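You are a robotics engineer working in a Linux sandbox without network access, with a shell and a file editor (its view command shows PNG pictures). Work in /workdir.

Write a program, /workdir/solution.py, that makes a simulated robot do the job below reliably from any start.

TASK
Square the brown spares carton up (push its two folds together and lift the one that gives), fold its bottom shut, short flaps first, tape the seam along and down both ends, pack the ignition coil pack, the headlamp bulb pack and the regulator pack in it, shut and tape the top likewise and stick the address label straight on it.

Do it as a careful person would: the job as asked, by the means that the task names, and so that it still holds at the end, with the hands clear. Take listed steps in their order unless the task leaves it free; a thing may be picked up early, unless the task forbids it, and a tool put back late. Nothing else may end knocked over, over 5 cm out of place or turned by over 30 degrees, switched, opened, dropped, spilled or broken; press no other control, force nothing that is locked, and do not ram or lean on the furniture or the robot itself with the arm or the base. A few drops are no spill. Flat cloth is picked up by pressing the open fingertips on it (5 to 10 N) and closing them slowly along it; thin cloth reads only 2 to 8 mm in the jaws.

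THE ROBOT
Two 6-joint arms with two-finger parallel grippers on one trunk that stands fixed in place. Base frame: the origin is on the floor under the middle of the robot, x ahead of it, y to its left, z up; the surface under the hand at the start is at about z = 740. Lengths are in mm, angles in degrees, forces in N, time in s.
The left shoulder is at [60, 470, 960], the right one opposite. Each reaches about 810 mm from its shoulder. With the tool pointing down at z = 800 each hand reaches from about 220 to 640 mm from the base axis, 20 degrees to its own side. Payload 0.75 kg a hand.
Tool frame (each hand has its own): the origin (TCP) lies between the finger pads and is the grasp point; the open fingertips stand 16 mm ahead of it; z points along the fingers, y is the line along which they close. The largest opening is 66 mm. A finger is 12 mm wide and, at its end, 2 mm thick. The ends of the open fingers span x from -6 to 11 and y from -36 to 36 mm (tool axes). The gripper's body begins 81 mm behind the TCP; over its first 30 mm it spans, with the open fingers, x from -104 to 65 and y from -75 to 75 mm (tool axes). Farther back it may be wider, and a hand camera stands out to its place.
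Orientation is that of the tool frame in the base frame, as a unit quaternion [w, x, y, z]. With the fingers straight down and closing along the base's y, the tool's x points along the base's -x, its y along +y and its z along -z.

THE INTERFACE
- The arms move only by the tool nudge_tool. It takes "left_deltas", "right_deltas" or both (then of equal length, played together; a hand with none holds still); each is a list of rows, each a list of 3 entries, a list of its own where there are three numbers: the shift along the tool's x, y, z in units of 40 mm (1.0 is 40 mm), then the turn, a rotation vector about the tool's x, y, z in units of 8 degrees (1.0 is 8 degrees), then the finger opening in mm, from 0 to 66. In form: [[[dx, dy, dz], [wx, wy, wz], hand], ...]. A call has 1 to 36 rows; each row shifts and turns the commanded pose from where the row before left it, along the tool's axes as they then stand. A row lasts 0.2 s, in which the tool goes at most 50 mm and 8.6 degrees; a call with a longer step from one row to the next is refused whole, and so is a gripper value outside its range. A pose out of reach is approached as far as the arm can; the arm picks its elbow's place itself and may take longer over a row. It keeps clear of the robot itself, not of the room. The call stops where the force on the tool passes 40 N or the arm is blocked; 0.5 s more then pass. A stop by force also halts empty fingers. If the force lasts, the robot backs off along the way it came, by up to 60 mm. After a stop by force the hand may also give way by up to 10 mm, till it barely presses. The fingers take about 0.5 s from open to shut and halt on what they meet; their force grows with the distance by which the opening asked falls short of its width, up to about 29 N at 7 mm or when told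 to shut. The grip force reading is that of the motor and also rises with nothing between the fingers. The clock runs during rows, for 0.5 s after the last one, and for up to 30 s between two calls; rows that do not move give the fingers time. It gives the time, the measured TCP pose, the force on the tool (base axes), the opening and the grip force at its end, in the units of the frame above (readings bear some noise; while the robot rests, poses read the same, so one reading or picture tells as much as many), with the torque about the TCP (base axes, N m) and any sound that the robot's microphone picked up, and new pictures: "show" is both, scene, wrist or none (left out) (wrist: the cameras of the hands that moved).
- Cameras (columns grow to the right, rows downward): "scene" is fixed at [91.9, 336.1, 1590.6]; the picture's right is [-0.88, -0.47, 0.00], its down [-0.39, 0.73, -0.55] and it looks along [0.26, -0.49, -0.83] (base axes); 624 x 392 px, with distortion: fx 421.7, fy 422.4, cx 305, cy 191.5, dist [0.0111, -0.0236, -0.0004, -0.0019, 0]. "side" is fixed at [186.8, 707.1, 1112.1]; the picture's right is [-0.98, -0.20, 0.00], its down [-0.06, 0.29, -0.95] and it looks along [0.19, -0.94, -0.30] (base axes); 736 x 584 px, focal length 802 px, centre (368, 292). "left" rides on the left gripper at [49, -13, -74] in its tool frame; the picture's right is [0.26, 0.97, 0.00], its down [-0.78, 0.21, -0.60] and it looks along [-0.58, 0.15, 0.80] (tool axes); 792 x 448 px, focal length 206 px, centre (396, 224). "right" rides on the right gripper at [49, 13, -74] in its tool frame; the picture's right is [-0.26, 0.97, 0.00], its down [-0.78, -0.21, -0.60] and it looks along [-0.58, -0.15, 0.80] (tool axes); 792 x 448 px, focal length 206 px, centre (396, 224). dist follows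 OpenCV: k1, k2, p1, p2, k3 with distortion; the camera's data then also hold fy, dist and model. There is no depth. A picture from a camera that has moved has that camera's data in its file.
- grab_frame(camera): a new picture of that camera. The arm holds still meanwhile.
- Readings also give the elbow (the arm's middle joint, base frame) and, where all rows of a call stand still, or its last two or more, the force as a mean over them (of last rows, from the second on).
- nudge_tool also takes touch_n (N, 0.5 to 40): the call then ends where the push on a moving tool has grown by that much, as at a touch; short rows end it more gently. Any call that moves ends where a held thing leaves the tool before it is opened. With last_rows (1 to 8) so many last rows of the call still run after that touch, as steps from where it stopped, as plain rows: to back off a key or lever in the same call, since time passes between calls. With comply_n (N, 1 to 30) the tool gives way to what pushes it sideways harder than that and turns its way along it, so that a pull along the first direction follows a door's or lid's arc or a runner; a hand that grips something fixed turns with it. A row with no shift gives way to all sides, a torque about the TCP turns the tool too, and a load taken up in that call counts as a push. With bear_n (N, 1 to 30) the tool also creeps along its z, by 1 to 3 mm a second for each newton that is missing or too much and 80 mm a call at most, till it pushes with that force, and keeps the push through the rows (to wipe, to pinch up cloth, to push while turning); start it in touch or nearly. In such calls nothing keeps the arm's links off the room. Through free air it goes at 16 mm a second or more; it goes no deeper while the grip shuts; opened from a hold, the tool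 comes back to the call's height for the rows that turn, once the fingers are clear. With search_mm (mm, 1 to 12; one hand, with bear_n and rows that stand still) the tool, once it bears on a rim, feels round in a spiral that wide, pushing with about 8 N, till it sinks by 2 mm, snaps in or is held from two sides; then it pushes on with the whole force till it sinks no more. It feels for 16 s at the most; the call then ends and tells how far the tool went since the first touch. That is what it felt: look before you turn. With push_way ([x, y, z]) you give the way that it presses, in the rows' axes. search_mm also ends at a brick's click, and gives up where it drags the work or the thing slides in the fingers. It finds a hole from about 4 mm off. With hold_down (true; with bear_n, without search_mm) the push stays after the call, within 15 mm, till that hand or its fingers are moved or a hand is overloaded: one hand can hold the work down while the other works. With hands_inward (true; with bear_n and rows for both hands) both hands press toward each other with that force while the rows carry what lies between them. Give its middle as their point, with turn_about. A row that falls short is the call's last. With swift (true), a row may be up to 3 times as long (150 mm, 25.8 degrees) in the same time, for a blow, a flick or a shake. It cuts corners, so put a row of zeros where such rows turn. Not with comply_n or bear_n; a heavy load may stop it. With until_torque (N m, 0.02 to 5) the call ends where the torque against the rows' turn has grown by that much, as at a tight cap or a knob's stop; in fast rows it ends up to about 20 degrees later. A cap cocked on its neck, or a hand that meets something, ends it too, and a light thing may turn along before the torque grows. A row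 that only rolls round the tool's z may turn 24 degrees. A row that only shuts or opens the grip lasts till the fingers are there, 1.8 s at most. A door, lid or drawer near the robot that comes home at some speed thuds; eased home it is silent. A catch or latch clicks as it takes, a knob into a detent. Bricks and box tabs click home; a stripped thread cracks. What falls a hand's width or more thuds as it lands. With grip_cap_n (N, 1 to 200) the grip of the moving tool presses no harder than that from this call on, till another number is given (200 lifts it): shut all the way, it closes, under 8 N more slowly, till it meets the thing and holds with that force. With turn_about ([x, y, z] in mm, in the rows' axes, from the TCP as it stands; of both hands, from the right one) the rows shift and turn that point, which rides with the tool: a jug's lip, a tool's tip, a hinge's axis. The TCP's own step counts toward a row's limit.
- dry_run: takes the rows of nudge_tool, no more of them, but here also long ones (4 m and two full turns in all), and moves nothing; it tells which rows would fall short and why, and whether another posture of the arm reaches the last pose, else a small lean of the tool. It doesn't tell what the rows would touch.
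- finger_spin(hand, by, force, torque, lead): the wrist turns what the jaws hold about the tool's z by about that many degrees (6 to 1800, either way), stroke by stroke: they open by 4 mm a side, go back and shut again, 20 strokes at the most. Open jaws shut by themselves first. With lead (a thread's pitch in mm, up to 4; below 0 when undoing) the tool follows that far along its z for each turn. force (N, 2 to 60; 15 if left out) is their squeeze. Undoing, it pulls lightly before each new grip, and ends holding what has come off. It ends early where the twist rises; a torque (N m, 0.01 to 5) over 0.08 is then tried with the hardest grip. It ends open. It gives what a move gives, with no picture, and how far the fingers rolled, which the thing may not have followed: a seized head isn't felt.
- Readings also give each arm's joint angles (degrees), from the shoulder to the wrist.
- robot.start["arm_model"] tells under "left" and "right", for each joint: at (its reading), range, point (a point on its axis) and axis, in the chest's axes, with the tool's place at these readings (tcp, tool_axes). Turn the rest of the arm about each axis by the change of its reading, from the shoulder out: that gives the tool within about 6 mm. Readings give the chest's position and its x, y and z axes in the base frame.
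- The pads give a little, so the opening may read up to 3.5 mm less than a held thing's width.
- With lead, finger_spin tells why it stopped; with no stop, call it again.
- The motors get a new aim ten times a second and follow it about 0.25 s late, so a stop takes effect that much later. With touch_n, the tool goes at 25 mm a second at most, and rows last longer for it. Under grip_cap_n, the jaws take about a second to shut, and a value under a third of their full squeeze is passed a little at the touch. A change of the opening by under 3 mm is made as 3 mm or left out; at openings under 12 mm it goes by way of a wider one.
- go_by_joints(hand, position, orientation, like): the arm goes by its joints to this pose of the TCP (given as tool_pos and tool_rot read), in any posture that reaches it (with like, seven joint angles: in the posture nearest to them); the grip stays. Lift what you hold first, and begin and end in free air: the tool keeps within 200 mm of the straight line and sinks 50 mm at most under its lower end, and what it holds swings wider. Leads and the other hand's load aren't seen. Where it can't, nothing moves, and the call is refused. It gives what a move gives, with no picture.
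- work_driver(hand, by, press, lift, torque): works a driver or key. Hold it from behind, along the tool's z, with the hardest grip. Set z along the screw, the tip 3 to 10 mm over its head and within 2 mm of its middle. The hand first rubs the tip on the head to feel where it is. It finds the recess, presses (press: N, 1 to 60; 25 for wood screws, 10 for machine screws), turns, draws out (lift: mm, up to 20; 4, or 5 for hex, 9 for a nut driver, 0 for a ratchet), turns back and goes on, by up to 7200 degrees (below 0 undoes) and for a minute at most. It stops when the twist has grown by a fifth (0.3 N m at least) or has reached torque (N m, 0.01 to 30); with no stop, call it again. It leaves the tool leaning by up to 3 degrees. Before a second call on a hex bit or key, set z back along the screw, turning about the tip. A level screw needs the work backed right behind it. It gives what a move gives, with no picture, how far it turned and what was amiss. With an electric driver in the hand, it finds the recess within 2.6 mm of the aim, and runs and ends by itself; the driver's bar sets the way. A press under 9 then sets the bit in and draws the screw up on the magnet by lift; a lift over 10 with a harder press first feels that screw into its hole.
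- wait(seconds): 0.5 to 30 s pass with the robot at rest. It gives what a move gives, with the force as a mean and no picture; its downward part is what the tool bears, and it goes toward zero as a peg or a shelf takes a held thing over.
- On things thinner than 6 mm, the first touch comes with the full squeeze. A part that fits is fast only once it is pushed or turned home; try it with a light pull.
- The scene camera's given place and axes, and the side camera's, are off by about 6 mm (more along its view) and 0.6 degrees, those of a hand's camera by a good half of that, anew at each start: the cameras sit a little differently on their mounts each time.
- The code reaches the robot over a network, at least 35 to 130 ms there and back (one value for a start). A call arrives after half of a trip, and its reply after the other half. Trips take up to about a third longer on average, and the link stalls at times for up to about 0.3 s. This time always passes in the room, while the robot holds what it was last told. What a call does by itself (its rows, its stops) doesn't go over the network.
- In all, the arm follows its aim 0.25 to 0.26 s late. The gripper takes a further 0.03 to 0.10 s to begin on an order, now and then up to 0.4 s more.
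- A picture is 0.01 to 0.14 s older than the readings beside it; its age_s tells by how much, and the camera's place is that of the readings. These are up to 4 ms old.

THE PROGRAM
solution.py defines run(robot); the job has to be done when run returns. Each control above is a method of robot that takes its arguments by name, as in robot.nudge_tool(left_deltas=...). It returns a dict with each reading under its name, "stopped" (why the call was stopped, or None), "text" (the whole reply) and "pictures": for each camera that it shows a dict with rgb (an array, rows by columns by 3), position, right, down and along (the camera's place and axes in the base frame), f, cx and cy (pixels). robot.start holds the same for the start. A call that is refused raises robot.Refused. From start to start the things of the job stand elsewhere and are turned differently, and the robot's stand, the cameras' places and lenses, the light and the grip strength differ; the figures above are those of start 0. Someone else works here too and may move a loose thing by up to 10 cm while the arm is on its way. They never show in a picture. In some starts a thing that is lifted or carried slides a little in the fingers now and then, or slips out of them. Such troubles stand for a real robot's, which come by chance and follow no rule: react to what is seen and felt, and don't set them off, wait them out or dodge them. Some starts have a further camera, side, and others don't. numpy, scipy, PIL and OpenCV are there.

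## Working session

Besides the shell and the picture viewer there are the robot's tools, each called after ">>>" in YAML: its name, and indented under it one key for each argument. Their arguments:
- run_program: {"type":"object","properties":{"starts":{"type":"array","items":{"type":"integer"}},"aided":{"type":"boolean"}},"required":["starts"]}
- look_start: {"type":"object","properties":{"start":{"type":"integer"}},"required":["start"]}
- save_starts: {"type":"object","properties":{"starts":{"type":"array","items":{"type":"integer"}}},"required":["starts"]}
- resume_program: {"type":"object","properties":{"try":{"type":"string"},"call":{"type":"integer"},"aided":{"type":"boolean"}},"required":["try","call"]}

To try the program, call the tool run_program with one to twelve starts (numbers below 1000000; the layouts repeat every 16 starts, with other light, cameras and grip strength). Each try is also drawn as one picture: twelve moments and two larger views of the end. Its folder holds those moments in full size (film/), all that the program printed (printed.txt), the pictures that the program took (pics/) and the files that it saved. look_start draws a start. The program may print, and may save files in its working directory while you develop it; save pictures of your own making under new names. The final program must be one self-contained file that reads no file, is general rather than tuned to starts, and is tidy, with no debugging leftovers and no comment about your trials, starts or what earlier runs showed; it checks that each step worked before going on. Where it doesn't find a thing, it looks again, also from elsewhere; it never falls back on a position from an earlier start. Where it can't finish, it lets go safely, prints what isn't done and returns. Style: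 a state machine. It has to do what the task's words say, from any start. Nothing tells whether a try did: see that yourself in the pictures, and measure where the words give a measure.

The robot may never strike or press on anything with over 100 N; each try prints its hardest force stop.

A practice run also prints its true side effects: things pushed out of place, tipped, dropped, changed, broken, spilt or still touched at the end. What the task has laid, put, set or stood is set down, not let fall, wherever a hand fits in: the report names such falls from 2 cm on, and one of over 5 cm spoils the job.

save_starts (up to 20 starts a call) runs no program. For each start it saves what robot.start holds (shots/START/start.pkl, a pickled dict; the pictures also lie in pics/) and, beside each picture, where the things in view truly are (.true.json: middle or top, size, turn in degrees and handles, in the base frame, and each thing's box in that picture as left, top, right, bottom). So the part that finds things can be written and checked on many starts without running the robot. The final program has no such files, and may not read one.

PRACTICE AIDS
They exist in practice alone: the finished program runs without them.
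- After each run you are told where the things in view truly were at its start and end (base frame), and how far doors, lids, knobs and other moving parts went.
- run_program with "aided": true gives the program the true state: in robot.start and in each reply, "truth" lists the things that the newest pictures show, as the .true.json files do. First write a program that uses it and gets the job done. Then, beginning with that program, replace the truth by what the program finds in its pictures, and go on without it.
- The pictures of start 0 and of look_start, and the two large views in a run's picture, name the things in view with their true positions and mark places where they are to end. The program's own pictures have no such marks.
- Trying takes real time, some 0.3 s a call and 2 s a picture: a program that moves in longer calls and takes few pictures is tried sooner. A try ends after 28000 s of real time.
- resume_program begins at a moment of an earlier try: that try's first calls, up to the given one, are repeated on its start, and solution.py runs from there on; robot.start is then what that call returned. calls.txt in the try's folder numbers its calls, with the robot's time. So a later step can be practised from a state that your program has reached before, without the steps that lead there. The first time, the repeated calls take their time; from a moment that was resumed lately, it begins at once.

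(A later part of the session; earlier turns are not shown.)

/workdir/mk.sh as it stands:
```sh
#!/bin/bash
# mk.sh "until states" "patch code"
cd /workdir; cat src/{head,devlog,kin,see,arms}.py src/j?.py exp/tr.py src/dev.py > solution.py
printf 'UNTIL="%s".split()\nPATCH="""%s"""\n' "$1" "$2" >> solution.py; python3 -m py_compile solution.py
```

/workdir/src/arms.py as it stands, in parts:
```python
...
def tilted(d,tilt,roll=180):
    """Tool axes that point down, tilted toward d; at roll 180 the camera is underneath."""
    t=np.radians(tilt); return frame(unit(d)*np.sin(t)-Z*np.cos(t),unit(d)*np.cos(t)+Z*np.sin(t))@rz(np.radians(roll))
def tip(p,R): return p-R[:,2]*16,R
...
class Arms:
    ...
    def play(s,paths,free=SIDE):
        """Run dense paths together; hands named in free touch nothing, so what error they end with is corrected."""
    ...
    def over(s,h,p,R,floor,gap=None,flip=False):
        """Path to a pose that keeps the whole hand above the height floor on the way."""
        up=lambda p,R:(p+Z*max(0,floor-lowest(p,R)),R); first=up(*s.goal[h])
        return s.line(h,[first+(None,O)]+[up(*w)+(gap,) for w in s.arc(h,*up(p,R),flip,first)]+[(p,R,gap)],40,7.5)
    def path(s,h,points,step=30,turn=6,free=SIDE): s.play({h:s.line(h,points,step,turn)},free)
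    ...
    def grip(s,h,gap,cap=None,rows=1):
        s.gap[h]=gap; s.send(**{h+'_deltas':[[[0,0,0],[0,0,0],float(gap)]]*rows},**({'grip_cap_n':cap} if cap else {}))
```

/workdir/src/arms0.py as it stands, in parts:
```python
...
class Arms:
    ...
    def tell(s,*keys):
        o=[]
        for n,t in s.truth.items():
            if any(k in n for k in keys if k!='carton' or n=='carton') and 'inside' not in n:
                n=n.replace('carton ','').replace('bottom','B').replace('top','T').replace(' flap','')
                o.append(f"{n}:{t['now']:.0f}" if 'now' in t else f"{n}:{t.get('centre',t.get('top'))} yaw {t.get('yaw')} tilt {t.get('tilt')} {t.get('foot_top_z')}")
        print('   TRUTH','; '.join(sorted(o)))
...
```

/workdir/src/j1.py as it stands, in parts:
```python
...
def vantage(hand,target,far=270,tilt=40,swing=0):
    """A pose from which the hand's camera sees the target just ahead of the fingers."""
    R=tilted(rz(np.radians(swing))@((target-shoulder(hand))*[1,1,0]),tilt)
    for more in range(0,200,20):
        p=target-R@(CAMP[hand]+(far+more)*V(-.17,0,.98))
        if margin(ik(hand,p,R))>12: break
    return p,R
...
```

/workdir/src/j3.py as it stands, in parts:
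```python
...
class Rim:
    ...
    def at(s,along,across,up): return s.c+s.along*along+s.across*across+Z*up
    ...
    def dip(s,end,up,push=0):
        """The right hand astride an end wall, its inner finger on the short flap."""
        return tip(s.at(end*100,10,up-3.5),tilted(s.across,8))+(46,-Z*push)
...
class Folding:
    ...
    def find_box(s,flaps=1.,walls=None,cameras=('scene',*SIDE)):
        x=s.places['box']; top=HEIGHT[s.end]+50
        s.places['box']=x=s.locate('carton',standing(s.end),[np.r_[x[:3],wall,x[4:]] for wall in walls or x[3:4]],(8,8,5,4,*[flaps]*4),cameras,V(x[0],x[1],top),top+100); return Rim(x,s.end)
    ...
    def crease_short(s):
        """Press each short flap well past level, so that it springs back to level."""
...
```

```bash
cd /workdir; cat src/j1.py src/j2.py src/j3.py src/j9.py
```

```text
SURVEY={'left':((300,70,910,0,45,200),(430,140,920,-70,20,220),(390,0,920,-30,30,150),(440,20,910,-110,50,150),(380,260,980,-90,50,120)),
        'right':((310,-300,960,-20,35,150),(300,-310,950,50,50,210),(430,-480,910,100,30,210),(440,-440,930,110,0,130),(400,-520,940,80,50,110))}
PARKS=[V(a,-42,128,0,75,0) for a in(0,-35,35,-70,70)]+[V(a,10,90,0,5,0) for a in(-35,70)]
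def hidden_share(hand,q,eye,points):
    """The share of the points that the arm hides from the eye."""
    p,R,elbow,wrist=fk(hand,q,True); k=np.linspace(0,1,7)[:,None]; rays=points-eye; rays/=norm(rays,axis=1)[:,None]
    balls=np.vstack([a+(b-a)*k for a,b in((shoulder(hand),elbow),(elbow,wrist),(wrist,p))])
    return (norm(np.cross(rays[:,None],balls-eye),axis=2)<np.r_[[45]*15,60,95,100,85,55,40]).any(1).mean()
def vantage(hand,target,far=270,tilt=40,swing=0):
    """A pose from which the hand's camera sees the target just ahead of the fingers."""
    R=tilted(rz(np.radians(swing))@((target-shoulder(hand))*[1,1,0]),tilt)
    for more in range(0,200,20):
        p=target-R@(CAMP[hand]+(far+more)*V(-.17,0,.98))
        if margin(ik(hand,p,R))>12: break
    return p,R
class Looking:
    """Finding things with the cameras."""
    def view(s,name):
        pic=s.robot.grab_frame(camera=name)['pictures'][name]
        return s.rig.view(name,pic,None if name=='scene' else s.arms.raw(name))
    def park(s,floor):
        """Take both arms out of the scene camera's way."""
        eye=V(*s.robot.start['pictures']['scene']['position']) if s.eye is None else s.eye; s.eye=eye
        area=np.stack(np.meshgrid(np.arange(280,620,40.),np.arange(-620,320,40.),[760]),-1).reshape(-1,3)
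        s.arms.play({h:s.arms.over(h,*fk(h,min(PARKS,key=lambda q:round(hidden_share(h,q,eye,area)*25))),floor,66) for h in SIDE})
    def locate(s,what,make,guesses,spread,cameras,target=None,floor=None,least=.4,wide=(110,7,36,6)):
        """Fit a model near one of the guesses; failing that search widely, then look again from elsewhere."""
        for swing in(None,0,25):
            if swing is not None:
                if target is None: break
                s.arms.play({h:s.arms.over(h,*vantage(h,target,swing=swing*SIDE[h]),floor) for h in SIDE if h in cameras})
            views=[s.view(c) for c in cameras]; best=lambda starts:max((fit(views,make,search(views,make,x,15,3,6,3),spread,(8,6,4,3)) for x in starts),key=lambda f:f[2])
            found=best(guesses)
            if found[2]<least+.12:
                other=best([search(views,make,x,*wide) for x in guesses])
                if other[2]>found[2]+.05: found=other
            print('   found',s.robot.n,np.round(found[0],1).tolist(),np.round(found[1][:2],1),round(found[2],2))
            if found[2]>=least and found[1][:2].max()<3: return found[0]
        raise Trouble(f'the {what} is not to be seen')
    def survey(s):
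        """Look over the table from several places; find the things and calibrate cameras and joints on them."""
        s.rig.fix=np.zeros(30); s.rig.levels={}; s.arms.reset(); s.park(900); scene=s.view('scene'); views=[scene]
        for poses in zip(*SURVEY.values()):
            s.arms.play({h:s.arms.over(h,V(*w[:3]),tilted(heading(w[3]),*w[4:]),860) for h,w in zip(SURVEY,poses)})
            views+=[s.view(h) for h in SIDE]
        s.rig.levels={c:np.median([v.levels for v in views if v.name==c],0) for c in('scene',*SIDE)}
        seen={n:spot(scene,n) for n in THINGS}; places={n:x for n,(x,share) in seen.items() if share>.45}
        if len(places)<3: raise Trouble('too few things are in sight')
        for _ in range(2):
            s.places,shares=s.rig.calibrate(views,places); places=dict(s.places)
            if len(places)==len(THINGS): break
            for n in set(THINGS)-set(places):
                x,_,share=max((fit(views,THINGS[n],spot(v,n)[0],(8,8,6)) for v in views[::1+(n=='flat')]),key=lambda f:f[2]*(f[1][:2].max()<2))
                if share<.35: raise Trouble(f'the {n} is not to be seen')
                places[n]=x
        s.arms.reset(); s.home=dict(s.places)
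        if min(np.median([a for n,a in shares if n==c]) for c in('scene',*SIDE))<.35: raise Trouble('the pictures do not agree')
        return 'draw_near'

def left_at_fold(p,u,lean,push=None,tilt=24):
    """Waypoint at which the shut left fingertips are at p, facing along u and leaning toward the robot."""
    R=tilted(u,tilt,90)@rv(Y*-lean); return p-R@V(lean*.3,0,16),R,0,push
def right_at_fold(p,u,push=None,tilt=17):
    """Waypoint at which the inner edge of the open right hand's outer fingertip is at p, facing against u."""
    R=tilted(-u,tilt,-90); return p-R@V(0,33*np.sign(R[:,1]@u),16)-Z*min(tilt*1.15,0),R,66,push
def opening_path(left,right,u,slide,lean,force,angles):
    """Both hands' waypoints while the right fold rises; the left fold slides to keep that hand off the packs."""
    out=[],[]
    for a in angles:
        t=np.radians(a); shift=u*np.interp(a,(25,75),(0,slide)); near=left+shift; far=right+shift+u*150*(np.cos(t)-1)+Z*(150*np.sin(t)-5)
        push=capped(far-near,min(force,norm(far-near)/(52*np.sin(t))))
        out[0].append(left_at_fold(near,u,lean,push*[1,1,0]-Z,np.interp(a,(40,80),(24,43)))); out[1].append(right_at_fold(far,u,-push))
    return out
def folds(x,aside=0):
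    u=heading(x[2]); c=V(x[0],x[1],TABLE); return c-u*185+np.cross(u,Z)*aside,c+u*185,u
def squaring_plan(x,things):
    """The room that the hands have for squaring a flat carton at x, and the slide, lean and offset that give it."""
    plans=[(-50,0,0,0)]
    for lean,aside in((0,0),(20,0),(30,33)):
        left,right,u=folds(x,aside); first=[left_at_fold(left-u*10+Z*2,u,lean),right_at_fold(right+u*15+Z*2,u)]
        for slide in range(70,-1,-10):
            path=opening_path(left+u*8,right,u,slide,lean,9,range(25,96,10))[0]
            if slack('left',path)>4:
                plans.append((min(10,clearance(things,first+path)),slide,lean,aside)); break
    return max(plans,key=lambda plan:plan[0])
def upending_path(c,u,goal_x,tilt=15):
    """Poses of a hand that pinches the upper wall at its near crease and rolls the tube onto its far end."""
    h=np.cross(Z,u); edge=V(c[0],c[1],TABLE)+h*126; grip=Z*155.3-h*178; out=[]
    for k in np.linspace(0,1,20):
        T=rv(-u*90*k); t=np.radians(tilt*np.interp(k,(.7,1),(1,0)))
        out.append(tip(edge+h*(goal_x-78.5-edge[0])*min(1,k*2.2)+Z*4*np.sin(np.pi*k)+T@grip,T@frame(h*np.cos(t)-Z*np.sin(t),u)))
    return out
class Erecting:
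    """From the flat carton to a tube that stands bottom up."""
    def obstacles(s): return sum((THINGS[k](s.places[k]) for k in(*PACKS,'gun')),STAND+upright(FEEDER,TABLE)(s.places['label']))
    def find_flat(s):
        s.places['flat']=x=s.locate('carton',THINGS['flat'],[s.places['flat']],(8,8,5),('scene',*SIDE),V(*s.places['flat'][:2],TABLE),880); return x
    def draw_near(s):
        """Draw the flat carton to the nearest place where both hands have room and reach to square it."""
        x=s.places['flat']; things=s.obstacles(); best=(-99,x)
        if x[0]<445 and squaring_plan(x,things)[0]>=7: return 'square'
        for goal in sorted((V(a,x[1]+b,x[2]) for a in range(365,440,10) for b in range(-110,111,10)),key=lambda g:norm(g-x)):
            room=squaring_plan(goal,things)[0]
            if room>7: room=np.mean([squaring_plan(goal+d,things)[0] for d in(X*6,-X*6,Y*6,-Y*6)])
            if room>best[0]: best=room,goal
            if room>9: break
        goal=best[1]; print('goal',goal,best[0])
        def press(x,up,push=O): return tip(V(x[0],x[1],TABLE+9+up),tilted(heading(x[2]+90),0))+(66,push)
        s.arms.play({'left':s.arms.over('left',*vantage('left',V(*x[:2],TABLE),400),880),'right':s.arms.over('right',*press(x,110)[:2],850,66)})
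        seen=s.find_flat()
        if norm(seen[:2]-x[:2])>25: return 'draw_near'
        way=unit((goal-seen)*[1,1,0]); goal[2]=seen[2]; end=goal+way*min(8,norm(goal-seen)*.1)
        s.arms.path('right',[press(seen,15)]); s.arms.path('right',[press(seen,0,-Z*9)],4,free=())
        s.arms.path('right',[press(seen,0,way*3-Z*9),press(end,0),press(end,0,-Z*4),press(end,10),press(end,110)],10,3,free=()); s.tell()
        s.places['flat']=goal; return 'square'
    def square(s):
        """Push the two folds together, lift the right one, and bend the creases far enough for the tube to stay square."""
        A=s.arms; x=s.places['flat']; things=s.obstacles(); _,slide,lean,aside=squaring_plan(x,things); left,right,u=folds(x,aside)
        L=lambda p,push=O:left_at_fold(p,u,lean,push); R=lambda p,push=O:right_at_fold(p,u,push)
        A.play({'left':A.over('left',*L(left-u*20+Z*130)[:2],850,66),'right':A.over('right',*R(right+u*15+Z*130)[:2],850,66)})
        seen=s.find_flat(); room,slide,lean,aside=squaring_plan(seen,things); left,right,u=folds(seen,aside); print('plan',room,slide,lean,aside)
        if norm(seen[:2]-x[:2])>25 or room<1: return 'draw_near'
        left-=u*10; right+=u*15
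        A.grip('left',0); A.both([L(left+Z*60)],[R(right+Z*60)]); A.both([L(left+Z*14)],[R(right+Z*14)],15)
        A.both([L(left+Z*2,-Z*5)],[R(right+Z*2,-Z*5)],3,free=()); s.tell()
        if max(A.error(h)[2] for h in SIDE)>5: raise Trouble('the fingertips do not get down beside the folds')
        left+=Z*(A.error('left')[2]+3)+u*10; right+=Z*(A.error('right')[2]+10.5)-u*15
        A.both([L(left-u*10),L(left),L(left,u*6)],[R(right+u*15),R(right),R(right,-u*6)],3,free=()); s.tell()
        span=lambda:norm(A.goal['right'][0]-R(O)[0]+A.error('right')-left-A.error('left')); flat=span(); raised=right-u*14+Z*58
        if flat<355: raise Trouble('the fingertips missed a fold')
        for force in(14,17,20,23,26):
            A.both([L(left,u*force-Z)],[R(raised,-unit(raised-left)*force)],4,free=()); print('gave',force,flat,flat-span())
            if flat-span()>5: break
        if not 5<flat-span()<30: raise Trouble('the carton does not give')
        s.tell()
        A.both(*opening_path(left,right,u,slide,lean,force,np.linspace(28,93,28)),free=()); s.tell()
        hinge=right-Z*5+u*(slide-150); c=hinge-u*110
        def bend(a,share):
            t=np.radians(a); p=hinge+150*(u*np.cos(t)+Z*np.sin(t)); tilt=np.interp(a,(94,108,120),(17,1,-10)) if share==1 else -10
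            return right_at_fold(p+Z*(tilt<1)*2,u,unit(hinge-u*(50+(a-94)*1.8)-p)*9*share,tilt)
        A.both([(None,None,None,O)],[bend(94,1)],free=()); p=A.goal['left'][0]
        A.path('left',[(p-u*6+Z*12,),(p-u*60+Z*160,),vantage('left',c+Z*75,400)+(66,)],free=()); s.tell()
        A.path('right',[bend(a,1) for a in np.linspace(94,137,18)],free=()); s.tell()
        A.path('right',[bend(a,.3) for a in np.linspace(137,92,14)]+[right_at_fold(hinge+u*20+Z*up,u,O,-10) for up in(165,230)],free=()); s.tell()
        s.places['tube']=V(c[0],c[1],seen[2],83); return 'upend'
    def find_tube(s):
        x=s.places['tube']; s.places['tube']=x=s.locate('carton',lying,[x],(8,8,5,8),('scene',*SIDE),V(x[0],x[1],820),930); return x
    def upend(s):
        """Pinch the upper wall through its near flap and roll the tube onto its far end, so that the bottom is up."""
        A=s.arms; h='right'; middle=lambda x:lying(x).C[3]
        x=s.places['tube']; p,R=upending_path(middle(x),heading(x[2]),400)[0]
        A.play({h:A.over(h,p-R[:,2]*120+Z*110,R,930,66)}); seen=s.find_tube()
        if norm(seen[:2]-x[:2])>25: return 'upend'
        u=heading(seen[2]); away=np.cross(Z,u); c=middle(seen); path=upending_path(c,u,400); p,R=path[0]
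        A.path(h,[(p-R[:,2]*110,R,50)]); A.path(h,[(p-away*100+Z*6,)]); A.path(h,[(p,)],15); A.grip(h,0,20); s.tell()
        if not 1.5<A.opening(h)<8: raise Trouble('the wall is not in the fingers')
        A.play({h:path},()); A.path(h,[(A.pose(h)[0]+Z*2,)],free=()); s.tell()
        c=A.pose(h)[0]-away*76.8; s.places['box']=V(c[0],c[1],seen[2],seen[3],0,0,0,0); return 'place_box'


HEIGHT={'bottom':866.,'top':792.3}
def standing(end):
    """Maker of the carton with that end up: x, y, yaw, the walls' angle and the four upper flaps' angles."""
    return lambda x:carton(x[3],x[4:8],[0 if end=='bottom' else 90]*4).placed(V(x[0],x[1],HEIGHT[end]),rz(np.radians(x[2])))
def flap_point(angle,radius,off):
    """Inward and upward from its crease: a point just outside a flap; and the way into its face."""
    t=np.radians(angle); return radius*np.sin(t)-off*np.cos(t),radius*np.cos(t)+off*np.sin(t),V(np.cos(t),-np.sin(t))
class Rim:
    """The upper end of the standing carton; along runs to its far right end, across to its far left side."""
    def __init__(s,x,end):
        s.c=V(x[0],x[1],HEIGHT[end]+50.5); s.yaw=x[2]; s.along=heading(x[2]); s.across=np.cross(Z,s.along); s.askew=np.sign(90-x[3])*(end=='bottom')
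    def at(s,along,across,up): return s.c+s.along*along+s.across*across+Z*up
    def on_short(s,hand,inward,up,way=(0,0)):
        """On a carton that is askew, one finger passes outside the sharp corner and keeps it from folding up."""
        d=s.along*SIDE[hand]; aside=-SIDE[hand]*s.askew*np.interp(inward,(-18,-5),(55,47))
        return tip(s.at(0,aside,up-3.5)+d*(inward-111.7),tilted(d,*((55,180) if hand=='left' else (38,0))))+(66,d*way[0]+Z*way[1])
    def fold_short(s,hand):
        points=[flap_point(a,50,5) for a in np.linspace(0,88,14)]
        return [s.on_short(hand,i,u,way*min(4,1+k*.3)) for k,(i,u,way) in enumerate(points)]
    def dip(s,end,up,push=0):
        """The right hand astride an end wall, its inner finger on the short flap."""
        return tip(s.at(end*100,10,up-3.5),tilted(s.across,8))+(46,-Z*push)
    def on_long(s,hand,inward,up,way=(0,0)):
        d=-s.across*SIDE[hand]; p=s.at(0,0,up)+d*(inward-76.8)
        if hand=='right': return tip(p,tilted(d,28))+(66,d*way[0]+Z*way[1])
        R=tilted(heading(s.yaw-32),56); return tip(p-R[:,1]*33*np.sign(R[:,1]@d),R)+(66,d*way[0]+Z*way[1])
    def fold_long(s,hand):
        angles=np.linspace(0,92,16); points=[flap_point(a,57,5+a/18) for a in angles]
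        return [s.on_long(hand,i,u,way*np.interp(a,(0,12),(1,6))) for a,(i,u,way) in zip(angles,points)]
    def on_both(s,angle,push=0,up=0):
        """The left hand with one finger on each long flap, near their end."""
        inward,high,_=flap_point(angle,60,3.5); return tip(s.at(-80,0,high+up+4),tilted(s.along,45))+(min(66,2*(76.8-inward)),-Z*push)
    def beside_seam(s,up,push=0):
        """The left hand on the far flap, clear of the tape."""
        return tip(s.at(-10,52,up+10),tilted(heading(s.yaw-35),52))+(30,-Z*push)
class Folding:
    """Shutting the flaps of the end that is up."""
    def work_place(s):
        """Where both hands reach the carton all round, clear of the board."""
        x=V(*WORK,80,0,0,0,0); board=np.vstack([THINGS[k](p).points(np.zeros(8,int),CORNERS) for k,p in s.home.items() if k in PACKS])
        while x[1]>-260 and (np.abs((board-Rim(x,'top').c)@rz(np.radians(x[2])))[:,:2]-(113.5,78.5)).max(1).min()<26: x[:2]-=(2,5)
        return x
    def place_box(s):
        """Slide and turn the tube, still pinched, to the place of work."""
        A=s.arms; x=s.places['box']; goal=s.work_place(); p,R=A.goal['right']; p=p+R[:,2]*16; c=V(x[0],x[1],p[2]); path=[]
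        for k in np.linspace(0,1,14)[1:]:
            T=rz(np.radians(goal[2]-x[2])*k); path.append(tip(c+V(*(goal-x)[:2],0)*k+T@(p-c),T@R))
        A.path('right',path,free=()); A.grip('right',30,200); A.path('right',[(A.goal['right'][0]+Z*110,)],20)
        s.places['box']=goal; s.end='bottom'; return 'short_flaps'
    def find_box(s,flaps=1.,walls=None,cameras=('scene',*SIDE)):
        x=s.places['box']; top=HEIGHT[s.end]+50
        s.places['box']=x=s.locate('carton',standing(s.end),[np.r_[x[:3],wall,x[4:]] for wall in walls or x[3:4]],(8,8,5,4,*[flaps]*4),cameras,V(x[0],x[1],top),top+100); return Rim(x,s.end)
    def short_flaps(s):
        """Fold both short flaps at once, so that the two pushes cancel."""
        A=s.arms; rim=Rim(s.places['box'],s.end); old=rim.c
        A.play({h:A.over(h,*rim.on_short(h,-50,115)[:2],rim.c[2]+92,66) for h in SIDE}); rim=s.find_box(3,(74,82,90)); s.tell()
        if norm(rim.c-old)>25: return 'short_flaps'
        A.both(*[[rim.on_short(h,-36,50)] for h in SIDE]); A.both(*[[rim.on_short(h,-20,50)] for h in SIDE])
        A.both(*[[rim.on_short(h,-12,50)]+rim.fold_short(h)[:4] for h in SIDE],5,free=()); s.tell('s0',('scene','side'))
        A.both(*[rim.fold_short(h)[4:] for h in SIDE],free=()); s.tell('sh',('scene','side'))
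        A.both(*[[rim.on_short(h,*flap_point(a,50,5)[:2]) for a in(70,45)]+[rim.on_short(h,-10,75),rim.on_short(h,-50,115)] for h in SIDE],15,free=())
        s.places['box'][6:]=48; return 'crease_short'
    def crease_short(s):
        """Press each short flap well past level, so that it springs back to level."""
        A=s.arms; rim=s.find_box(6,(82,90)); s.tell()
        A.play({'left':A.over('left',*vantage('left',rim.c,430),rim.c[2]+100)})
        for end in(1,-1):
            A.play({'right':A.over('right',*rim.dip(end,90)[:2],rim.c[2]+85,46)}); A.path('right',[rim.dip(end,45)])
            A.path('right',[rim.dip(end,0,4),rim.dip(end,-33,5),rim.dip(end,-33,5)],6,free=()); s.tell(f'd{end}',('scene','side'))
            A.path('right',[rim.dip(end,0),rim.dip(end,95)],12,free=())
        s.places['box'][6:]=90; return 'long_flaps'
    def long_flaps(s):
        """Fold both long flaps at once; they spring back to a tent."""
        A=s.arms; rim=Rim(s.places['box'],s.end)
        A.play({h:A.over(h,*rim.on_long(h,-35,115)[:2],rim.c[2]+92,66) for h in SIDE}); rim=s.find_box(4); s.tell()
        A.both(*[[rim.on_long(h,-25,57)] for h in SIDE]); A.both(*[rim.fold_long(h) for h in SIDE],free=()); s.tell('lo',('scene','side'))
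        A.both(*[[rim.on_long(h,*flap_point(a,57,8)[:2]) for a in(70,45)]+[rim.on_long(h,5,80),rim.on_long(h,-35,115)] for h in SIDE],15,free=())
        s.places['box'][4:6]=48; rim=s.find_box(8); s.tell(); return 'take_gun'
    def take_gun(s): return None
WORK=V(375,-165,-45)

class Job(Looking,Erecting,Folding):
    def __init__(s,robot):
        s.robot=robot; s.rig=Rig(); s.arms=Arms(robot,s.rig); s.eye=None; s.places={}; s.home={}; s.end=None; s.state='survey'
    def step(s):
        s.state=getattr(s,s.state)()
    def work(s):
        while s.state: s.step()
def run(robot):
    Job(robot).work()
```

```bash
cd /workdir; cat src/dev.py src/devlog.py exp/tr.py pj.py; echo ------; cat exp/gun.py; echo -----; cat exp/fl.py; echo ----; cat o3.py
```

```text
import glob,traceback
class Proxy:
    def __init__(s,r): s.r=r; s.start=s.last=r.start; s.n=s.nt=0; s.Refused=r.Refused; s.truth={}; s.pics=0; s.note(r.start)
    def note(s,r):
        for t in r.get('truth') or []: s.truth[t['name'].replace('brown spares ','')]=dict(t,n=s.n)
    def __getattr__(s,name):
        f=getattr(s.r,name)
        def call(**k):
            r=f(**k); s.n+=1; s.note(r)
            if 't' in r: s.last=r; s.nt=s.n
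            if name=='grab_frame':
                c=k['camera']; pickle.dump(dict(r['pictures'][c],truth=r.get('truth'),q={h:JOB.arms.raw(h) for h in SIDE}),open(f'p{s.n}_{c}.pkl','wb'))
            else:
                if r['stopped']: print('  STOP',s.n,r['stopped'][:150])
                for l in r['text'].split('\n'):
                    if 'heard' in l or 'out of reach' in l or 'fell short' in l or 'falls short' in l: print('   >>',s.n,l[:160])
            return r
        return call
def _key(r): return (r['t'],*r['left_tool_pos'],*r['right_tool_pos'])
def I(v): return ' '.join(str(int(round(x))) for x in v)
def _tell(s,name=None,cams=('scene',)):
    r=s.robot; n=r.n
    if not AIDED: return
    for c in cams:
        try: pic=r.grab_frame(camera=c)['pictures'][c]
        except Exception: continue
        if name: cv2.imwrite(name+c[1]+'.png',pic['rgb'][:,:,::-1])
    T={k:t for k,t in r.truth.items() if t['n']>n}; A=s.arms
    try: c,B,th=truthbox(T); o=f"c {I(c)} l {np.degrees(np.arctan2(B[1,0],B[0,0])):.0f}/{np.degrees(np.arcsin(B[2,0])):.0f} hz {B[2,2]:.2f} th {th:.0f}"
    except Exception: o='-'
    fl=lambda e:'/'.join(str(round(T[k]['now'])) if (k:=f'carton {w} {e} flap') in T else '-' for w in('front','back','left','right'))
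    print('   T',name or '',o,'B',fl('bottom'),'T',fl('top'),'|',*[f"{h[0]} e {I(A.error(h))} f {I(A.felt(h))} g{A.opening(h):.0f}" for h in SIDE])
Job.tell=_tell
_cal=Rig.calibrate
def _calibrate(s,views,places):
    p,sh=_cal(s,views,places); print('   cal',' '.join(f'{n}:{I(x)}' for n,x in p.items()),'|',I([100*a for n,a in sh]),'| q',I(s.fix[6:12]),',',I(s.fix[18:24])); return p,sh
Rig.calibrate=_calibrate
def run(robot):
    global JOB,AIDED
    P=Proxy(robot); JOB=job=Job(P); states={}; AIDED='truth' in robot.start or any('truth' in x for x in [robot.start])
    if robot.start['t']>0:
        best=(9,None,None)
        for f in sorted(glob.glob('/workdir/runs/*/job.pkl'))[::-1]:
            try: d=pickle.load(open(f,'rb'))
            except Exception: continue
            for k in d:
                e=np.abs(np.array(k)-_key(robot.start)).max()
                if e<best[0]-1e-6: best=(e,f,d[k])
        j,a,r,P.n,P.truth,AIDED=pickle.loads(best[2]); job.__dict__.update(j); job.arms.__dict__.update(a); job.rig.__dict__.update(r); P.nt=P.n; print('resumed',best[:2])
        exec(PATCH,globals())
    step=Job.step; t0=time.time()
    def hooked(s):
        s.arms.now={a:b for a,b in s.arms.now.items() if a not in('pictures','truth')}
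        strip=lambda o:{a:b for a,b in o.__dict__.items() if a not in('robot','arms','rig')}
        if P.last is not robot.start: states[_key(P.last)]=pickle.dumps((strip(s),strip(s.arms),strip(s.rig),P.nt,P.truth,AIDED)); pickle.dump(states,open('job.pkl','wb'))
        print(f"== {s.state} call {P.nt} t={P.last['t']:.0f} real={time.time()-t0:.0f}")
        if s.state in UNTIL and P.last is not robot.start: s.state=None; return
        step(s)
    Job.step=hooked
    try: job.work()
    except Exception: print(traceback.format_exc()[-700:]); job.tell('end',('scene','side'))
    print(f"== end call {P.n} t={P.last['t']:.0f} real={time.time()-t0:.0f}")
_LOG=open('log.txt','w') if os.path.basename(os.getcwd())!='workdir' else None
_print=print
def print(*a): _print(*a,file=_LOG,flush=True)
def parts(th):
    c,s=np.cos(th),np.sin(th); d=V(c,s,0); n=V(s,-c,0)
    W={'front':-75*d-1.75*Y,'back':75*d+1.75*Y,'left':-110*X-1.75*n,'right':110*X+1.75*n}; P={}
    for k,w in W.items():
        P['carton' if k=='front' else f'carton {k} wall']=w; h=50.5 if k in('front','back') else 47
        P[f'carton {k} top flap']=w+Z*h; P[f'carton {k} bottom flap']=w-Z*h
    return P
def truthbox(T):
    """centre, axes (length: to right wall, width: to back wall, height: to top), wall angle"""
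    th=[t['now'] if 'back' not in n else 180-t['now'] for n,t in T.items() if n.endswith('wall')]; th=np.radians(th[0] if th else 90)
    P=parts(th); a=[];b=[]
    for n,t in T.items():
        if n in P: a.append(P[n]); b.append(t['pivot'] if 'flap' in n else t['centre'])
    a=np.array(a);b=np.array(b,float); best=None
    for sg in (1,-1):
        aa=a*[1,1,sg]; R,e=Rot.align_vectors(b-b.mean(0),aa-aa.mean(0))[:2]
        if best is None or e<best[0]-1e-6: best=(e,R.as_matrix()*[1,1,sg],b.mean(0)-R.apply(aa.mean(0)))
    return best[2],best[1],np.degrees(th)
def box(A,name=None,quiet=False):
    T={}
    for cam in ('side','scene'): A.pic(cam,name and name+cam[1]); T.update(A.truth)
    A.truth=T; c,R,th=truthbox(T)
    if not quiet: print('BOX',name,c,'l',np.round(R[:,0],2).tolist(),'h',np.round(R[:,2],2).tolist(),'th',round(th,1)); A.tell('flap')
    return c,R,th
import glob as _g
exec(''.join(open(f).read() for f in ['/workdir/src/%s.py'%n for n in('head','kin','see','arms')]+sorted(_g.glob('/workdir/src/j?.py'))+['/workdir/exp/tr.py']))
exec(open('/workdir/pdev.py').read().split('\n',1)[1])
from lay import LAY
exec('def tru'+open('/workdir/t9.py').read().split('def tru')[1].split('if __name__')[0])
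def I(v): return ' '.join(str(int(round(x))) for x in v)
def jobstate(run,i=-1):
    d=load(f'runs/{run}/job.pkl'); j,a,r,n,T,_=pickle.loads(list(d.values())[i]); rig=Rig(); rig.__dict__.update(r); return j,a,rig,T
def pview(run,n,rig):
    f=_g.glob(f'runs/{run}/p{n}_*.pkl')[0]; cam=f.split('_')[-1][:-4]; d=load(f)
    return rig.view(cam,d,d['q'].get(cam) if 'q' in d else None),d
------
PHI=np.radians(55)
TG=frame(V(np.sin(PHI),0,-np.cos(PHI)),V(-1,0,0))   # tool axes in gun frame
def gunpose(roller,travel,lean):
    t=unit(travel); l=np.radians(lean)
    a=-(Z*np.cos(l)+t*np.sin(l)); b=-t*np.cos(l)+Z*np.sin(l); G=np.column_stack([a,b,np.cross(a,b)])
    return np.array(roller,float)+G@V(-221,38,-6),G@TG
def pickgun(A,hp,yaw):
    h='right'; G=rz(np.radians(yaw)); P=V(hp[0],hp[1],763)+G[:,0]*10; R=G@TG
    A.go(h,P+[0,0,110],R,True); A.move(h,P+[0,0,40],g=50); A.move(h,P,step=8)
    A.move(h,A.cmd[h][0]+P-A.pose(h)[0])
    A.grip(h,0,5); A.by(h,[0,0,150],step=10)
def gunsee(A,name):
    c,B,th=box(A,name)
    for n,t in A.truth.items():
        if 'tape' in n or 'gun' in n: print('   ',n,{k:v for k,v in t.items() if k not in('name','box')})
    return c,B
def inhand(A,h='right'):
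    """gun axes and roller in the tool frame, from truth"""
    t=A.truth['red tape gun']; p,R=A.pose(h); d=unit(V(*t['centre'])-t['handles'][0]); G0=R@TG.T
    G=Rot.align_vectors([d,G0[:,1]],[unit(V(93.4,17,0)),Y],weights=[100,1])[0].as_matrix(); ro=V(*t['centre'])+G@V(137.6,-55,0)
    print('   roller',ro,'in tool',R.T@(ro-p),'turn',logR(R.T@G@TG)); return R.T@G,R.T@(ro-p)
def gunat(held,roller,travel,lean,F=O):
    t=unit(travel); l=np.radians(lean); a=-(Z*np.cos(l)+t*np.sin(l)); b=-t*np.cos(l)+Z*np.sin(l); R=np.column_stack([a,b,np.cross(a,b)])@held[0].T
    return roller-R@held[1],R,None,np.r_[F,np.cross(R@held[1]/1000,F)]
-----
def spin(A,c,B,goal,yaw):
    h='right'; l,w,_=B.T; p,R=tip(c+w*76.8+Z*70,frame(-Z,l))
    A.swing(h,p+Z*85,R,flip=False); A.grip(h,40); A.move(h,p,step=15); A.grip(h,0,grip_cap_n=20)
    drag(A,c,goal,yaw); A.grip(h,30); A.by(h,Z*85)

def shut(A,c,l,zh,T=55,first=0):
    """l: unit vector to the right-hand end; zh: height of the long flaps' creases"""
    def hand(s,along,lat,up,rho=0,g=66,at=0,F=O,az=0,T=T):
        """along: from the middle, lat: inward from this hand's long crease; at: -1 outer tip, 0 middle, 1 inner tip"""
        e=l*s; n=np.cross(e,Z); R=rz(np.radians(az))@tilted(-e,T,0)@rz(np.radians(-rho)); p=V(*c[:2],zh)+e*along+n*(lat-76.8)+Z*up
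        return tip(p+R[:,1]*at*g/2,R@rz(np.pi*(s<0)))+(g,e*F[0]+n*F[1]+Z*F[2])
    def two(ws,**k): return A.both([hand(-1,*w) for w in ws],[hand(1,*w) for w in ws],**k)
    def short(a,r=50,off=5):
        t=np.radians(a); return (111.7-r*np.sin(t)+off*np.cos(t),76.8,-3.5+r*np.cos(t)+off*np.sin(t),0,66,0,-V(np.cos(t),0,np.sin(t))*min(4,1+a/25))
    def long(a,r=54,off=5):
        t=np.radians(a); return r*np.sin(t)-off*np.cos(t),r*np.cos(t)+off*np.sin(t),V(0,np.cos(t),-np.sin(t))*min(6,1+a/14)
    if first<=0:
        A.grip(('left','right'),66)
        A.play({h:A.over(h,*hand(s,170,76.8,110)[:2],zh+100,flip=False) for h,s in(('left',-1),('right',1))})
        two([(140,76.8,48)])
        two([short(a) for a in np.linspace(0,95,14)],free=False); box(A,'f1')
        for h,s in(('left',-1),('right',1)):
            A.path(h,[hand(s,*short(70)),hand(s,*short(45)[:3]),hand(s,120,76.8,75),hand(s,160,76.8,100),hand(s,160,42,90,20,66,1),hand(s,95,42,55,20,66,1),hand(s,80,58,48,20,66,1)],step=15,free=False)
            A.path(h,[hand(s,72,58,20,20,66,1,-Z*2),hand(s,64,58,-2,20,66,1,-Z*4)],step=6,free=False)
        h='right'
        A.path(h,[hand(1,64,58+(r-20)/12,-2,r,66,1,V(0,(r-20)/20,-4)) for r in np.linspace(20,70,11)],free=False); box(A,'f2')
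    h='right'
    A.path(h,[hand(1,34,39,44,r,g,-1,V(0,2.5,-2)) for r,g in zip(np.linspace(70,-30,16),np.interp(np.linspace(0,1,16),(0,.3),(66,40)))],free=False)
    A.path(h,[hand(1,34+(a-40)*.8,*long(a)[:2],np.interp(a,(40,70),(-30,0)),np.interp(a,(40,60),(40,0)),-1,long(a)[2]) for a in np.linspace(40,90,11)]+[hand(1,78,*long(90)[:2],0,0,0,-Z*6)],free=False); box(A,'f3')
    h='left'
    A.path(h,[hand(-1,80,48,25,20,66,1),hand(-1,160,42,90,20,66,1)],step=15,free=False)
    A.path(h,[hand(-1,140,-10,100,0,66,1,O,25,50),hand(-1,-10,-35,95,0,66,1,O,54,45),hand(-1,-25,-25,56,0,66,1,O,54,45)])
    A.path(h,[hand(-1,-25,*long(a,56,7)[:2],0,66,1,long(a)[2]*.7,54,45) for a in np.linspace(0,90,16)],free=False); box(A,'f4')
    A.path(h,[hand(-1,-25,96,7,0,66,1,-Z*4,54,45),hand(-1,-25,96,4,0,66,1,-Z*10,54,45)],step=6,free=False); box(A,'f5')
    A.path('right',[hand(1,78,54,30,0,0),hand(1,140,54,100,0,0)],free=False); box(A,'f6')
----
from pj import *
def dense(P): return [(a[0]+(b[0]-a[0])*k,blend(a[1],b[1],k)) for a,b in zip(P,P[1:]) for k in(0,.25,.5,.75)]+[P[-1]]
def ops(x,end):
    r=Rim(x,end); o={}; sl=lambda h,P:slack(h,dense(P))
    for h in SIDE:
        o['s'+h[0]]=sl(h,[r.on_short(h,-50,115)]+r.fold_short(h)); o['l'+h[0]]=sl(h,[r.on_long(h,-35,115)]+r.fold_long(h))
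    o['dip']=min(sl('right',[r.dip(e,90),r.dip(e,-33)]) for e in(1,-1)); o['tent']=sl('left',[r.on_both(50,0,50),r.on_both(50),r.on_both(90)]); o['hold']=sl('left',[r.beside_seam(60),r.beside_seam(0)])
    return o
j=Job.__new__(Job); W=set()
for s in range(16):
    j.home={k:tru(LAY[s],k) for k in PACKS}; W.add(tuple(j.work_place()[:4]))
for x in list(W)+[(385,-175,-50,80),(385,-175,-40,100)]: print(I(x),*[f'{k}:{a:.0f}/{b:.0f}' for (k,a),b in zip(ops(x,'bottom').items(),ops(x,'top').values())])
```

```bash
cd /workdir; cat runs/072_start10/log.txt | cut -c1-200; echo; ls runs | tail -15; cat runs/061_start0/printed.txt | cut -c1-250 | tail -30
```

```text
resumed (np.float64(0.30000000000001137), '/workdir/runs/069_start10/job.pkl')
== short_flaps call 60 t=124 real=0
   found 64 [347.7, -207.9, -46.3, 79.1, -0.3, 0.4, 4.1, 0.3] [0.8 0.8] 0.57
   T  c 346 -204 866 l -46/0 hz -1.00 th 78 B -1/-1/1/0 T 1/-/0/0 | l e -3 0 -3 f 0 2 0 g66 r e 2 -1 -3 f 0 0 -1 g66
   T s0 c 340 -205 866 l -44/0 hz -1.00 th 85 B 0/-1/18/15 T 1/-/0/0 | l e -9 -1 -2 f 4 -3 -1 g66 r e 3 -7 -2 f -3 4 -2 g66
   T sh c 339 -202 866 l -44/-0 hz -1.00 th 88 B 1/0/91/86 T 0/-/0/0 | l e -6 -2 -1 f 2 -1 -5 g66 r e 2 -3 0 f -1 2 -4 g66
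== crease_short call 74 t=144 real=24
   found 77 [338.7, -201.7, -45.8, 86.5, 1.5, 1.6, 48.4, 43.0] [0.8 0.8] 0.58
   T  c 338 -197 866 l -46/0 hz -1.00 th 87 B 1/0/46/43 T 0/-/0/0 | l e -1 -1 -7 f -1 2 1 g66 r e -1 0 1 f 0 0 -1 g66
   T d1 c 339 -198 868 l -46/-1 hz -1.00 th 87 B 1/-1/46/137 T 0/2/-/0 | l e 1 3 -1 f 0 -1 0 g66 r e -3 -1 -4 f 0 -1 -2 g46
   T d-1 c 333 -197 875 l -44/6 hz -0.99 th 87 B 0/-1/137/72 T 0/2/1/- | l e 1 3 -1 f 0 -1 0 g66 r e -1 -2 -3 f 0 1 -2 g46
== long_flaps call 91 t=170 real=52
   found 95 [330.8, -195.3, -43.5, 86.7, 3.5, -1.2, 92.3, 84.5] [0.9 1.2] 0.67
   T  c 329 -191 866 l -43/0 hz -1.00 th 87 B 0/-1/80/72 T 0/1/1/0 | l e 4 0 -1 f 0 -1 0 g66 r e -2 -2 2 f 2 2 -3 g66
  STOP 98 stopped in row 17 (left hand): the arm was blocked (hand on something outside); the commanded pose is now the measured one
^^^^^^^^^^^^^^^^^^^^^^^^^^^^^^^^^^^^^^^^
  File "solution.py", line 416, in both
    def both(s,left,right,step=30,turn=6,free=SIDE): s.play({'left':s.line('left',left,step,turn),'right':s.line('right',right,step,turn)},free)
                                                     ~~~~~~^^^^^^^^^^^^^^^^^^^^^^^^^^^^^^^^^^^^^^^^^^^^^^^^^^^^^^^^^^^^^^^^^^^^^^^^^^^^^^^^^^^^^
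  File "solution.py", line 388, in play
    s.send(**rows)
    ~~~~~~^^^^^^^^
  File "solution.py", line 374, in send
    s.reset(); raise Trouble(why)
               ^^^^^^^^^^^^^^^^^^
<run_path>.Trouble: stopped in row 17 (left hand): the arm was blocked (hand on something outside); the commanded pose is now the measured one

   T end c 383 -192 867 l -41/-0 hz -1.00 th 90 B 2/7/73/72 T -1/6/-1/- | l e 0 0 0 f 1 -1 -1 g66 r e 0 0 0 f 1 1 -2 g66
== end call 100 t=179 real=66

060_start10
060_start5
061_start0
062_start1
063_start1
063_start10
064_start10
065_start10
066_start10
067_start10
068_start10
069_start10
070_start10
071_start10
072_start10
```

```bash
cd /workdir; ls runs/061_start0 | head -30; cat runs/061_start0/*.txt | cut -c1-220 | tail -40; cat exp/hd.py | head -30; cat exp/x.py
```

```text
bc.pkl
bc.png
bi.pkl
bi.png
calls.txt
f0c.pkl
f0c.png
f0i.pkl
f0i.png
f1c.pkl
f1c.png
f1i.pkl
f1i.png
f2c.pkl
f2c.png
f2i.pkl
f2i.png
f3c.pkl
f3c.png
f3i.pkl
f3i.png
film
film.png
g0c.pkl
g0c.png
g0i.pkl
g0i.png
g18c.pkl
g18c.png
g18i.pkl
84 107.6 s grab_frame
85 109.2 s nudge_tool
86 109.2 s grab_frame
87 109.3 s grab_frame
88 110.7 s nudge_tool
89 113.9 s nudge_tool
90 113.9 s grab_frame
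91 114.0 s grab_frame
resumed (np.float64(1.7999999999999972), '/workdir/runs/037_start0/states.pkl')
BOX b [ 368.  -144.2  866.3] l [-0.27, -0.96, 0.0] h [-0.0, 0.0, -1.0] th 87.4
   TRUTH back B:0; back T:-0; front B:-1; front T:1; left B:100; left T:0; right B:106; right T:-0
87.0 l 412 23 1029 err -2 1 -7 est 0 1 2 g 65.8 
87.0 r 325 -291 1047 err -2 1 1 est 0 -1 1 g 65.8 
BOX f0 [ 367.5 -144.   866.3] l [-0.26, -0.97, 0.0] h [-0.0, 0.0, -1.0] th 87.6
   TRUTH back B:0; front B:-1; front T:2; left B:50; left T:0; right B:54; right T:-0
[-1.   0.3  0. ] [  35.5    6.4   96.5    9.3   84.8 -130.6]
97.5 r 334 -236 998 err 1 0 -1 est 0 1 2 g 65.8 
98.3 r 332 -234 969 err -2 1 0 est 1 0 -1 g 51.8 
100.2 r 336 -234 928 err 2 1 -1 est -1 -1 -2 g 49.2 
BOX f1 [ 367.5 -144.   866.4] l [-0.26, -0.97, -0.0] h [0.0, 0.0, -1.0] th 87.6
   TRUTH back B:0; back T:-0; front B:-1; front T:2; left B:50; left T:0; right B:101; right T:-0
102.2 r 335 -235 902 err 0 -2 -2 est -1 0 -2 g 46.2 
BOX f2 [ 366.5 -145.   866.4] l [-0.26, -0.97, 0.0] h [-0.0, -0.0, -1.0] th 87.5
   TRUTH back B:0; back T:-0; front B:-1; front T:2; left B:50; left T:0; right B:132; right T:-0
103.9 r 334 -237 897 err 1 2 0 est 0 -1 -3 g 29.2 stopped in row 4 (right hand): the held thing left the tool; the commanded pose is now the measured one
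BOX g30 [ 366. -143.  867.] l [-0.26, -0.97, -0.0] h [0.0, 0.0, -1.0] th 87.4
   TRUTH back B:0; back T:-0; front B:-1; front T:1; left B:50; left T:0; right B:146; right T:-0
105.7 r 332 -244 897 err 0 1 0 est -1 0 -2 g 17.2 stopped in row 4 (right hand): the held thing left the tool; the commanded pose is now the measured one
BOX g18 [ 360.  -143.8  866.4] l [-0.2, -0.98, 0.0] h [-0.0, -0.0, -1.0] th 88.1
   TRUTH back B:0; back T:-0; front B:-1; front T:1; left B:50; left T:0; right B:160; right T:-0
107.5 r 329 -250 897 err -1 0 0 est 0 0 -2 g 8.4 
BOX g8 [ 352.3 -144.5  866.7] l [-0.15, -0.99, -0.0] h [0.0, 0.0, -1.0] th 88.0
   TRUTH back B:0; back T:-0; front B:-1; front T:1; left B:50; left T:0; right B:172; right T:-0
109.2 r 328 -253 896 err 0 0 0 est 0 0 -3 g 7.8 
BOX g0 [ 350.5 -148.2  866.3] l [-0.15, -0.99, 0.0] h [-0.0, -0.0, -1.0] th 87.9
   TRUTH back B:0; back T:-0; front B:-1; front T:1; left B:50; right B:172; right T:-0
110.7 r 334 -242 897 err 1 -2 0 est 0 1 -2 g 40.0 
113.9 r 334 -238 1019 err 1 -1 0 est 0 1 0 g 46.0 
BOX f3 [ 351.3 -151.8  866.3] l [-0.14, -0.99, 0.0] h [0.0, -0.0, -1.0] th 86.9
   TRUTH back B:0; back T:-0; front B:-1; front T:1; left B:50; left T:0; right B:125; right T:-0
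def mkhand(c,l,zh,T=55):
    def hand(s,along,lat,up,rho=0,g=66,at=0,F=O,az=0,T=T):
        e=l*s; n=np.cross(e,Z); R=rz(np.radians(az))@tilted(-e,T,0)@rz(np.radians(-rho)); p=V(*c[:2],zh)+e*along+n*(lat-76.8)+Z*up
        return tip(p+R[:,1]*at*g/2,R@rz(np.pi*(s<0)))+(g,e*F[0]+n*F[1]+Z*F[2])
    return hand
def long(a,r=54,off=5):
    t=np.radians(a); return r*np.sin(t)-off*np.cos(t),r*np.cos(t)+off*np.sin(t),V(0,np.cos(t),-np.sin(t))*min(6,1+a/14)
def probe(s):
    A=s.arms; rim=Rim(s.places['box'],s.end)
    A.play({h:A.over(h,*rim.on_short(h,-50,115)[:2],rim.c[2]+92,66) for h in SIDE}); rim=s.find_box(3,(80,)); s.tell()
    A.both(*[[rim.on_short(h,-28,50)] for h in SIDE]); s.tell('a')
    for k,i in enumerate((-18,-12,-8,-4,0,4,8,13,19,25)):
        A.both(*[[rim.on_short(h,i,50,(np.clip((i+10)/4,0,3),0))] for h in SIDE],4,free=()); s.tell(f'k{k}',('scene','side'))
Job.probe=probe; JOB.state='probe'
```

```bash
cd /workdir
python3 - <<'E'
import re
p='/workdir/src/j3.py'; t=open(p).read()
a=t.index('    def dip(s,end'); b=t.index('    def on_long')
t=t[:a]+'''    def astride(s,end,up,gap=46,clear=1,push=0):
        """The right hand astride an end wall: its inner finger on the short flap, its outer one that far clear of the wall."""
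        return tip(s.at(end*(113.5+clear-gap/2),10,up-3.5),tilted(s.across,8))+(gap,-Z*push)
'''+t[b:]
a=t.index('    def crease_short'); b=t.index('    def long_flaps')
t=t[:a]+'''    def crease_short(s):
        """Pinch each short flap against its wall, so that it springs back only to level."""
        A=s.arms; h='right'; rim=s.find_box(6,(82,90)); s.tell()
        A.play({'left':A.over('left',*vantage('left',rim.c,430),rim.c[2]+100)})
        for end in(1,-1):
            A.play({h:A.over(h,*rim.astride(end,90,46,9)[:2],rim.c[2]+85,46)}); A.path(h,[rim.astride(end,45,46,9)])
            A.path(h,[rim.astride(end,-6,46,9,3),rim.astride(end,-16,46,2,3),rim.astride(end,-34,46,1,3)],6,free=()); s.tell()
            try: A.path(h,[rim.astride(end,-34,gap,1,1) for gap in range(41,10,-5)],free=())
            except Dropped: pass
            s.tell(); A.grip(h,0,20); s.tell(f'd{end}',('scene','side'))
            try: A.path(h,[rim.astride(end,-34,gap,1,1) for gap in range(16,47,5)],free=())
            except Dropped: pass
            s.tell()
            A.path(h,[rim.astride(end,-6,46,3),rim.astride(end,95,46,9)],12,free=()); s.tell()
        s.robot.wait(seconds=10); s.tell()
        s.places['box'][6:]=86; return 'long_flaps'
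'''+t[b:]
t=t.replace("else (38,0)","else (30,0)")
open(p,'w').write(t)
E
sed -i "s/r.dip(e,90),r.dip(e,-33)/r.astride(e,90,46,9),r.astride(e,-34)/" o3.py; python3 o3.py; ./mk.sh 'take_gun' ''
```

```text
375 -165 -45 80 sl:31/28 ll:25/18 sr:-99/26 lr:52/43 dip:47/43 tent:37/31 hold:29/23
355 -215 -45 80 sl:21/21 ll:16/11 sr:8/28 lr:44/34 dip:50/49 tent:28/23 hold:22/16
385 -175 -50 80 sl:32/28 ll:14/12 sr:-99/29 lr:52/43 dip:47/42 tent:36/30 hold:23/17
385 -175 -40 100 sl:36/24 ll:24/17 sr:12/19 lr:53/44 dip:46/41 tent:33/27 hold:28/22
```

>>> resume_program:
  try: "072_start10"
  call: 74
  aided: true

```text
start 10: the program ran to its end; ended at 208 s after 47 calls; force stops 0; side effects: none; picture: runs/073_start10/film.png
truly, at the start (base frame, mm): brown spares carton middle [472.0, -208.0, 742.0], turned -94.0 degrees; ignition coil pack middle [372.0, 110.0, 770.0], turned -75.0 degrees; brown spares carton inside top [428.0, -205.0, 818.0], turned -94.0 degrees; headlamp bulb pack middle [356.0, -6.0, 771.0], turned -75.0 degrees; regulator pack middle [443.0, 17.0, 767.0], turned -75.0 degrees; address label middle [567.0, 110.0, 815.0], turned -80.0 degrees; brown spares carton back bottom flap middle [374.0, -352.0, 751.0], turned to 0.0 degrees (shut 90.0, open 0.0); small goods board middle [389.0, 44.0, 744.0], turned -75.0 degrees; brown spares carton front bottom flap middle [384.0, -202.0, 742.0], turned to 0.0 degrees (shut 90.0, open 0.0); brown spares carton back wall middle [463.0, -358.0, 751.0], turned to 178.0 degrees (shut 90.0, open 0.0); brown spares carton left bottom flap middle [390.0, -168.0, 748.0], turned to 0.0 degrees (shut 90.0, open 0.0); brown spares carton left wall middle [475.0, -173.0, 748.0],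 turned to 2.0 degrees (shut 90.0, open 0.0); brown spares carton back top flap middle [551.0, -364.0, 751.0], turned to 0.0 degrees (shut 90.0, open 0.0); brown spares carton front top flap middle [561.0, -214.0, 742.0], turned to 0.0 degrees (shut 90.0, open 0.0); brown spares carton left top flap middle [559.0, -179.0, 748.0], turned to 0.0 degrees (shut 90.0, open 0.0); label feeder middle [593.0, 115.0, 777.0], turned -80.0 degrees
truly, at the end (base frame, mm): brown spares carton middle [276.0, -254.0, 866.0], turned -45.0 degrees; ignition coil pack middle [372.0, 110.0, 770.0], turned -75.0 degrees; brown spares carton inside top [331.0, -200.0, 911.0], turned -45.0 degrees; headlamp bulb pack middle [358.0, -7.0, 771.0], turned -75.0 degrees; regulator pack middle [443.0, 17.0, 767.0], turned -75.0 degrees; address label middle [567.0, 110.0, 815.0], turned -80.0 degrees; brown spares carton front bottom flap middle [296.0, -235.0, 944.0], turned to 45.9 degrees (shut 90.0, open 0.0); brown spares carton back bottom flap middle [370.0, -170.0, 943.0], turned to 46.8 degrees (shut 90.0, open 0.0); brown spares carton back wall middle [390.0, -151.0, 866.0], turned to 92.6 degrees (shut 90.0, open 0.0); brown spares carton left bottom flap middle [280.0, -151.0, 909.0], turned to 96.2 degrees (shut 90.0, open 0.0); brown spares carton right bottom flap middle [386.0, -254.0, 909.0], turned to 96.3 degrees (shut 90.0, open 0.0); brown spares carton left wall middle [255.0, -123.0, 866.0], turned to 87.4 degrees (shut 90.0, open 0.0); brown spares carton right wall middle [412.0, -282.0, 866.0], turned to 87.4 degrees (shut 90.0, open 0.0); brown spares carton back top flap middle [390.0, -151.0, 778.0], turned to 0.9 degrees (shut 90.0, open 0.0); brown spares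 carton front top flap middle [277.0, -254.0, 778.0], turned to 0.6 degrees (shut 90.0, open 0.0); brown spares carton right top flap middle [412.0, -282.0, 782.0], turned to -0.0 degrees (shut 90.0, open 0.0)
truly, parts that move: brown spares carton back bottom flap turns from 90 (shut) to 0 (open) degrees: 0 at the start, -0.7 to 89.8 on the way, 46.8 at the end; brown spares carton front bottom flap turns from 90 (shut) to 0 (open) degrees: 0 at the start, -1.1 to 90.5 on the way, 45.9 at the end; brown spares carton back wall turns from 90 (shut) to 0 (open) degrees: 178 at the start, 91.9 to 178 on the way, 92.6 at the end; brown spares carton left bottom flap turns from 90 (shut) to 0 (open) degrees: 0 at the start, 0 to 172 on the way, 96.2 at the end; brown spares carton left wall turns from 90 (shut) to 0 (open) degrees: 2 at the start, 2 to 88.1 on the way, 87.4 at the end; brown spares carton back top flap turns from 90 (shut) to 0 (open) degrees: 0 at the start, 0 to 1.7 on the way, 0.9 at the end; brown spares carton front top flap turns from 90 (shut) to 0 (open) degrees: 0 at the start, 0 to 1.3 on the way, 0.6 at the end; brown spares carton left top flap turns from 90 (shut) to 0 (open) degrees: 0 at the start, 0 to 0 on the way, 0 at the end
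```

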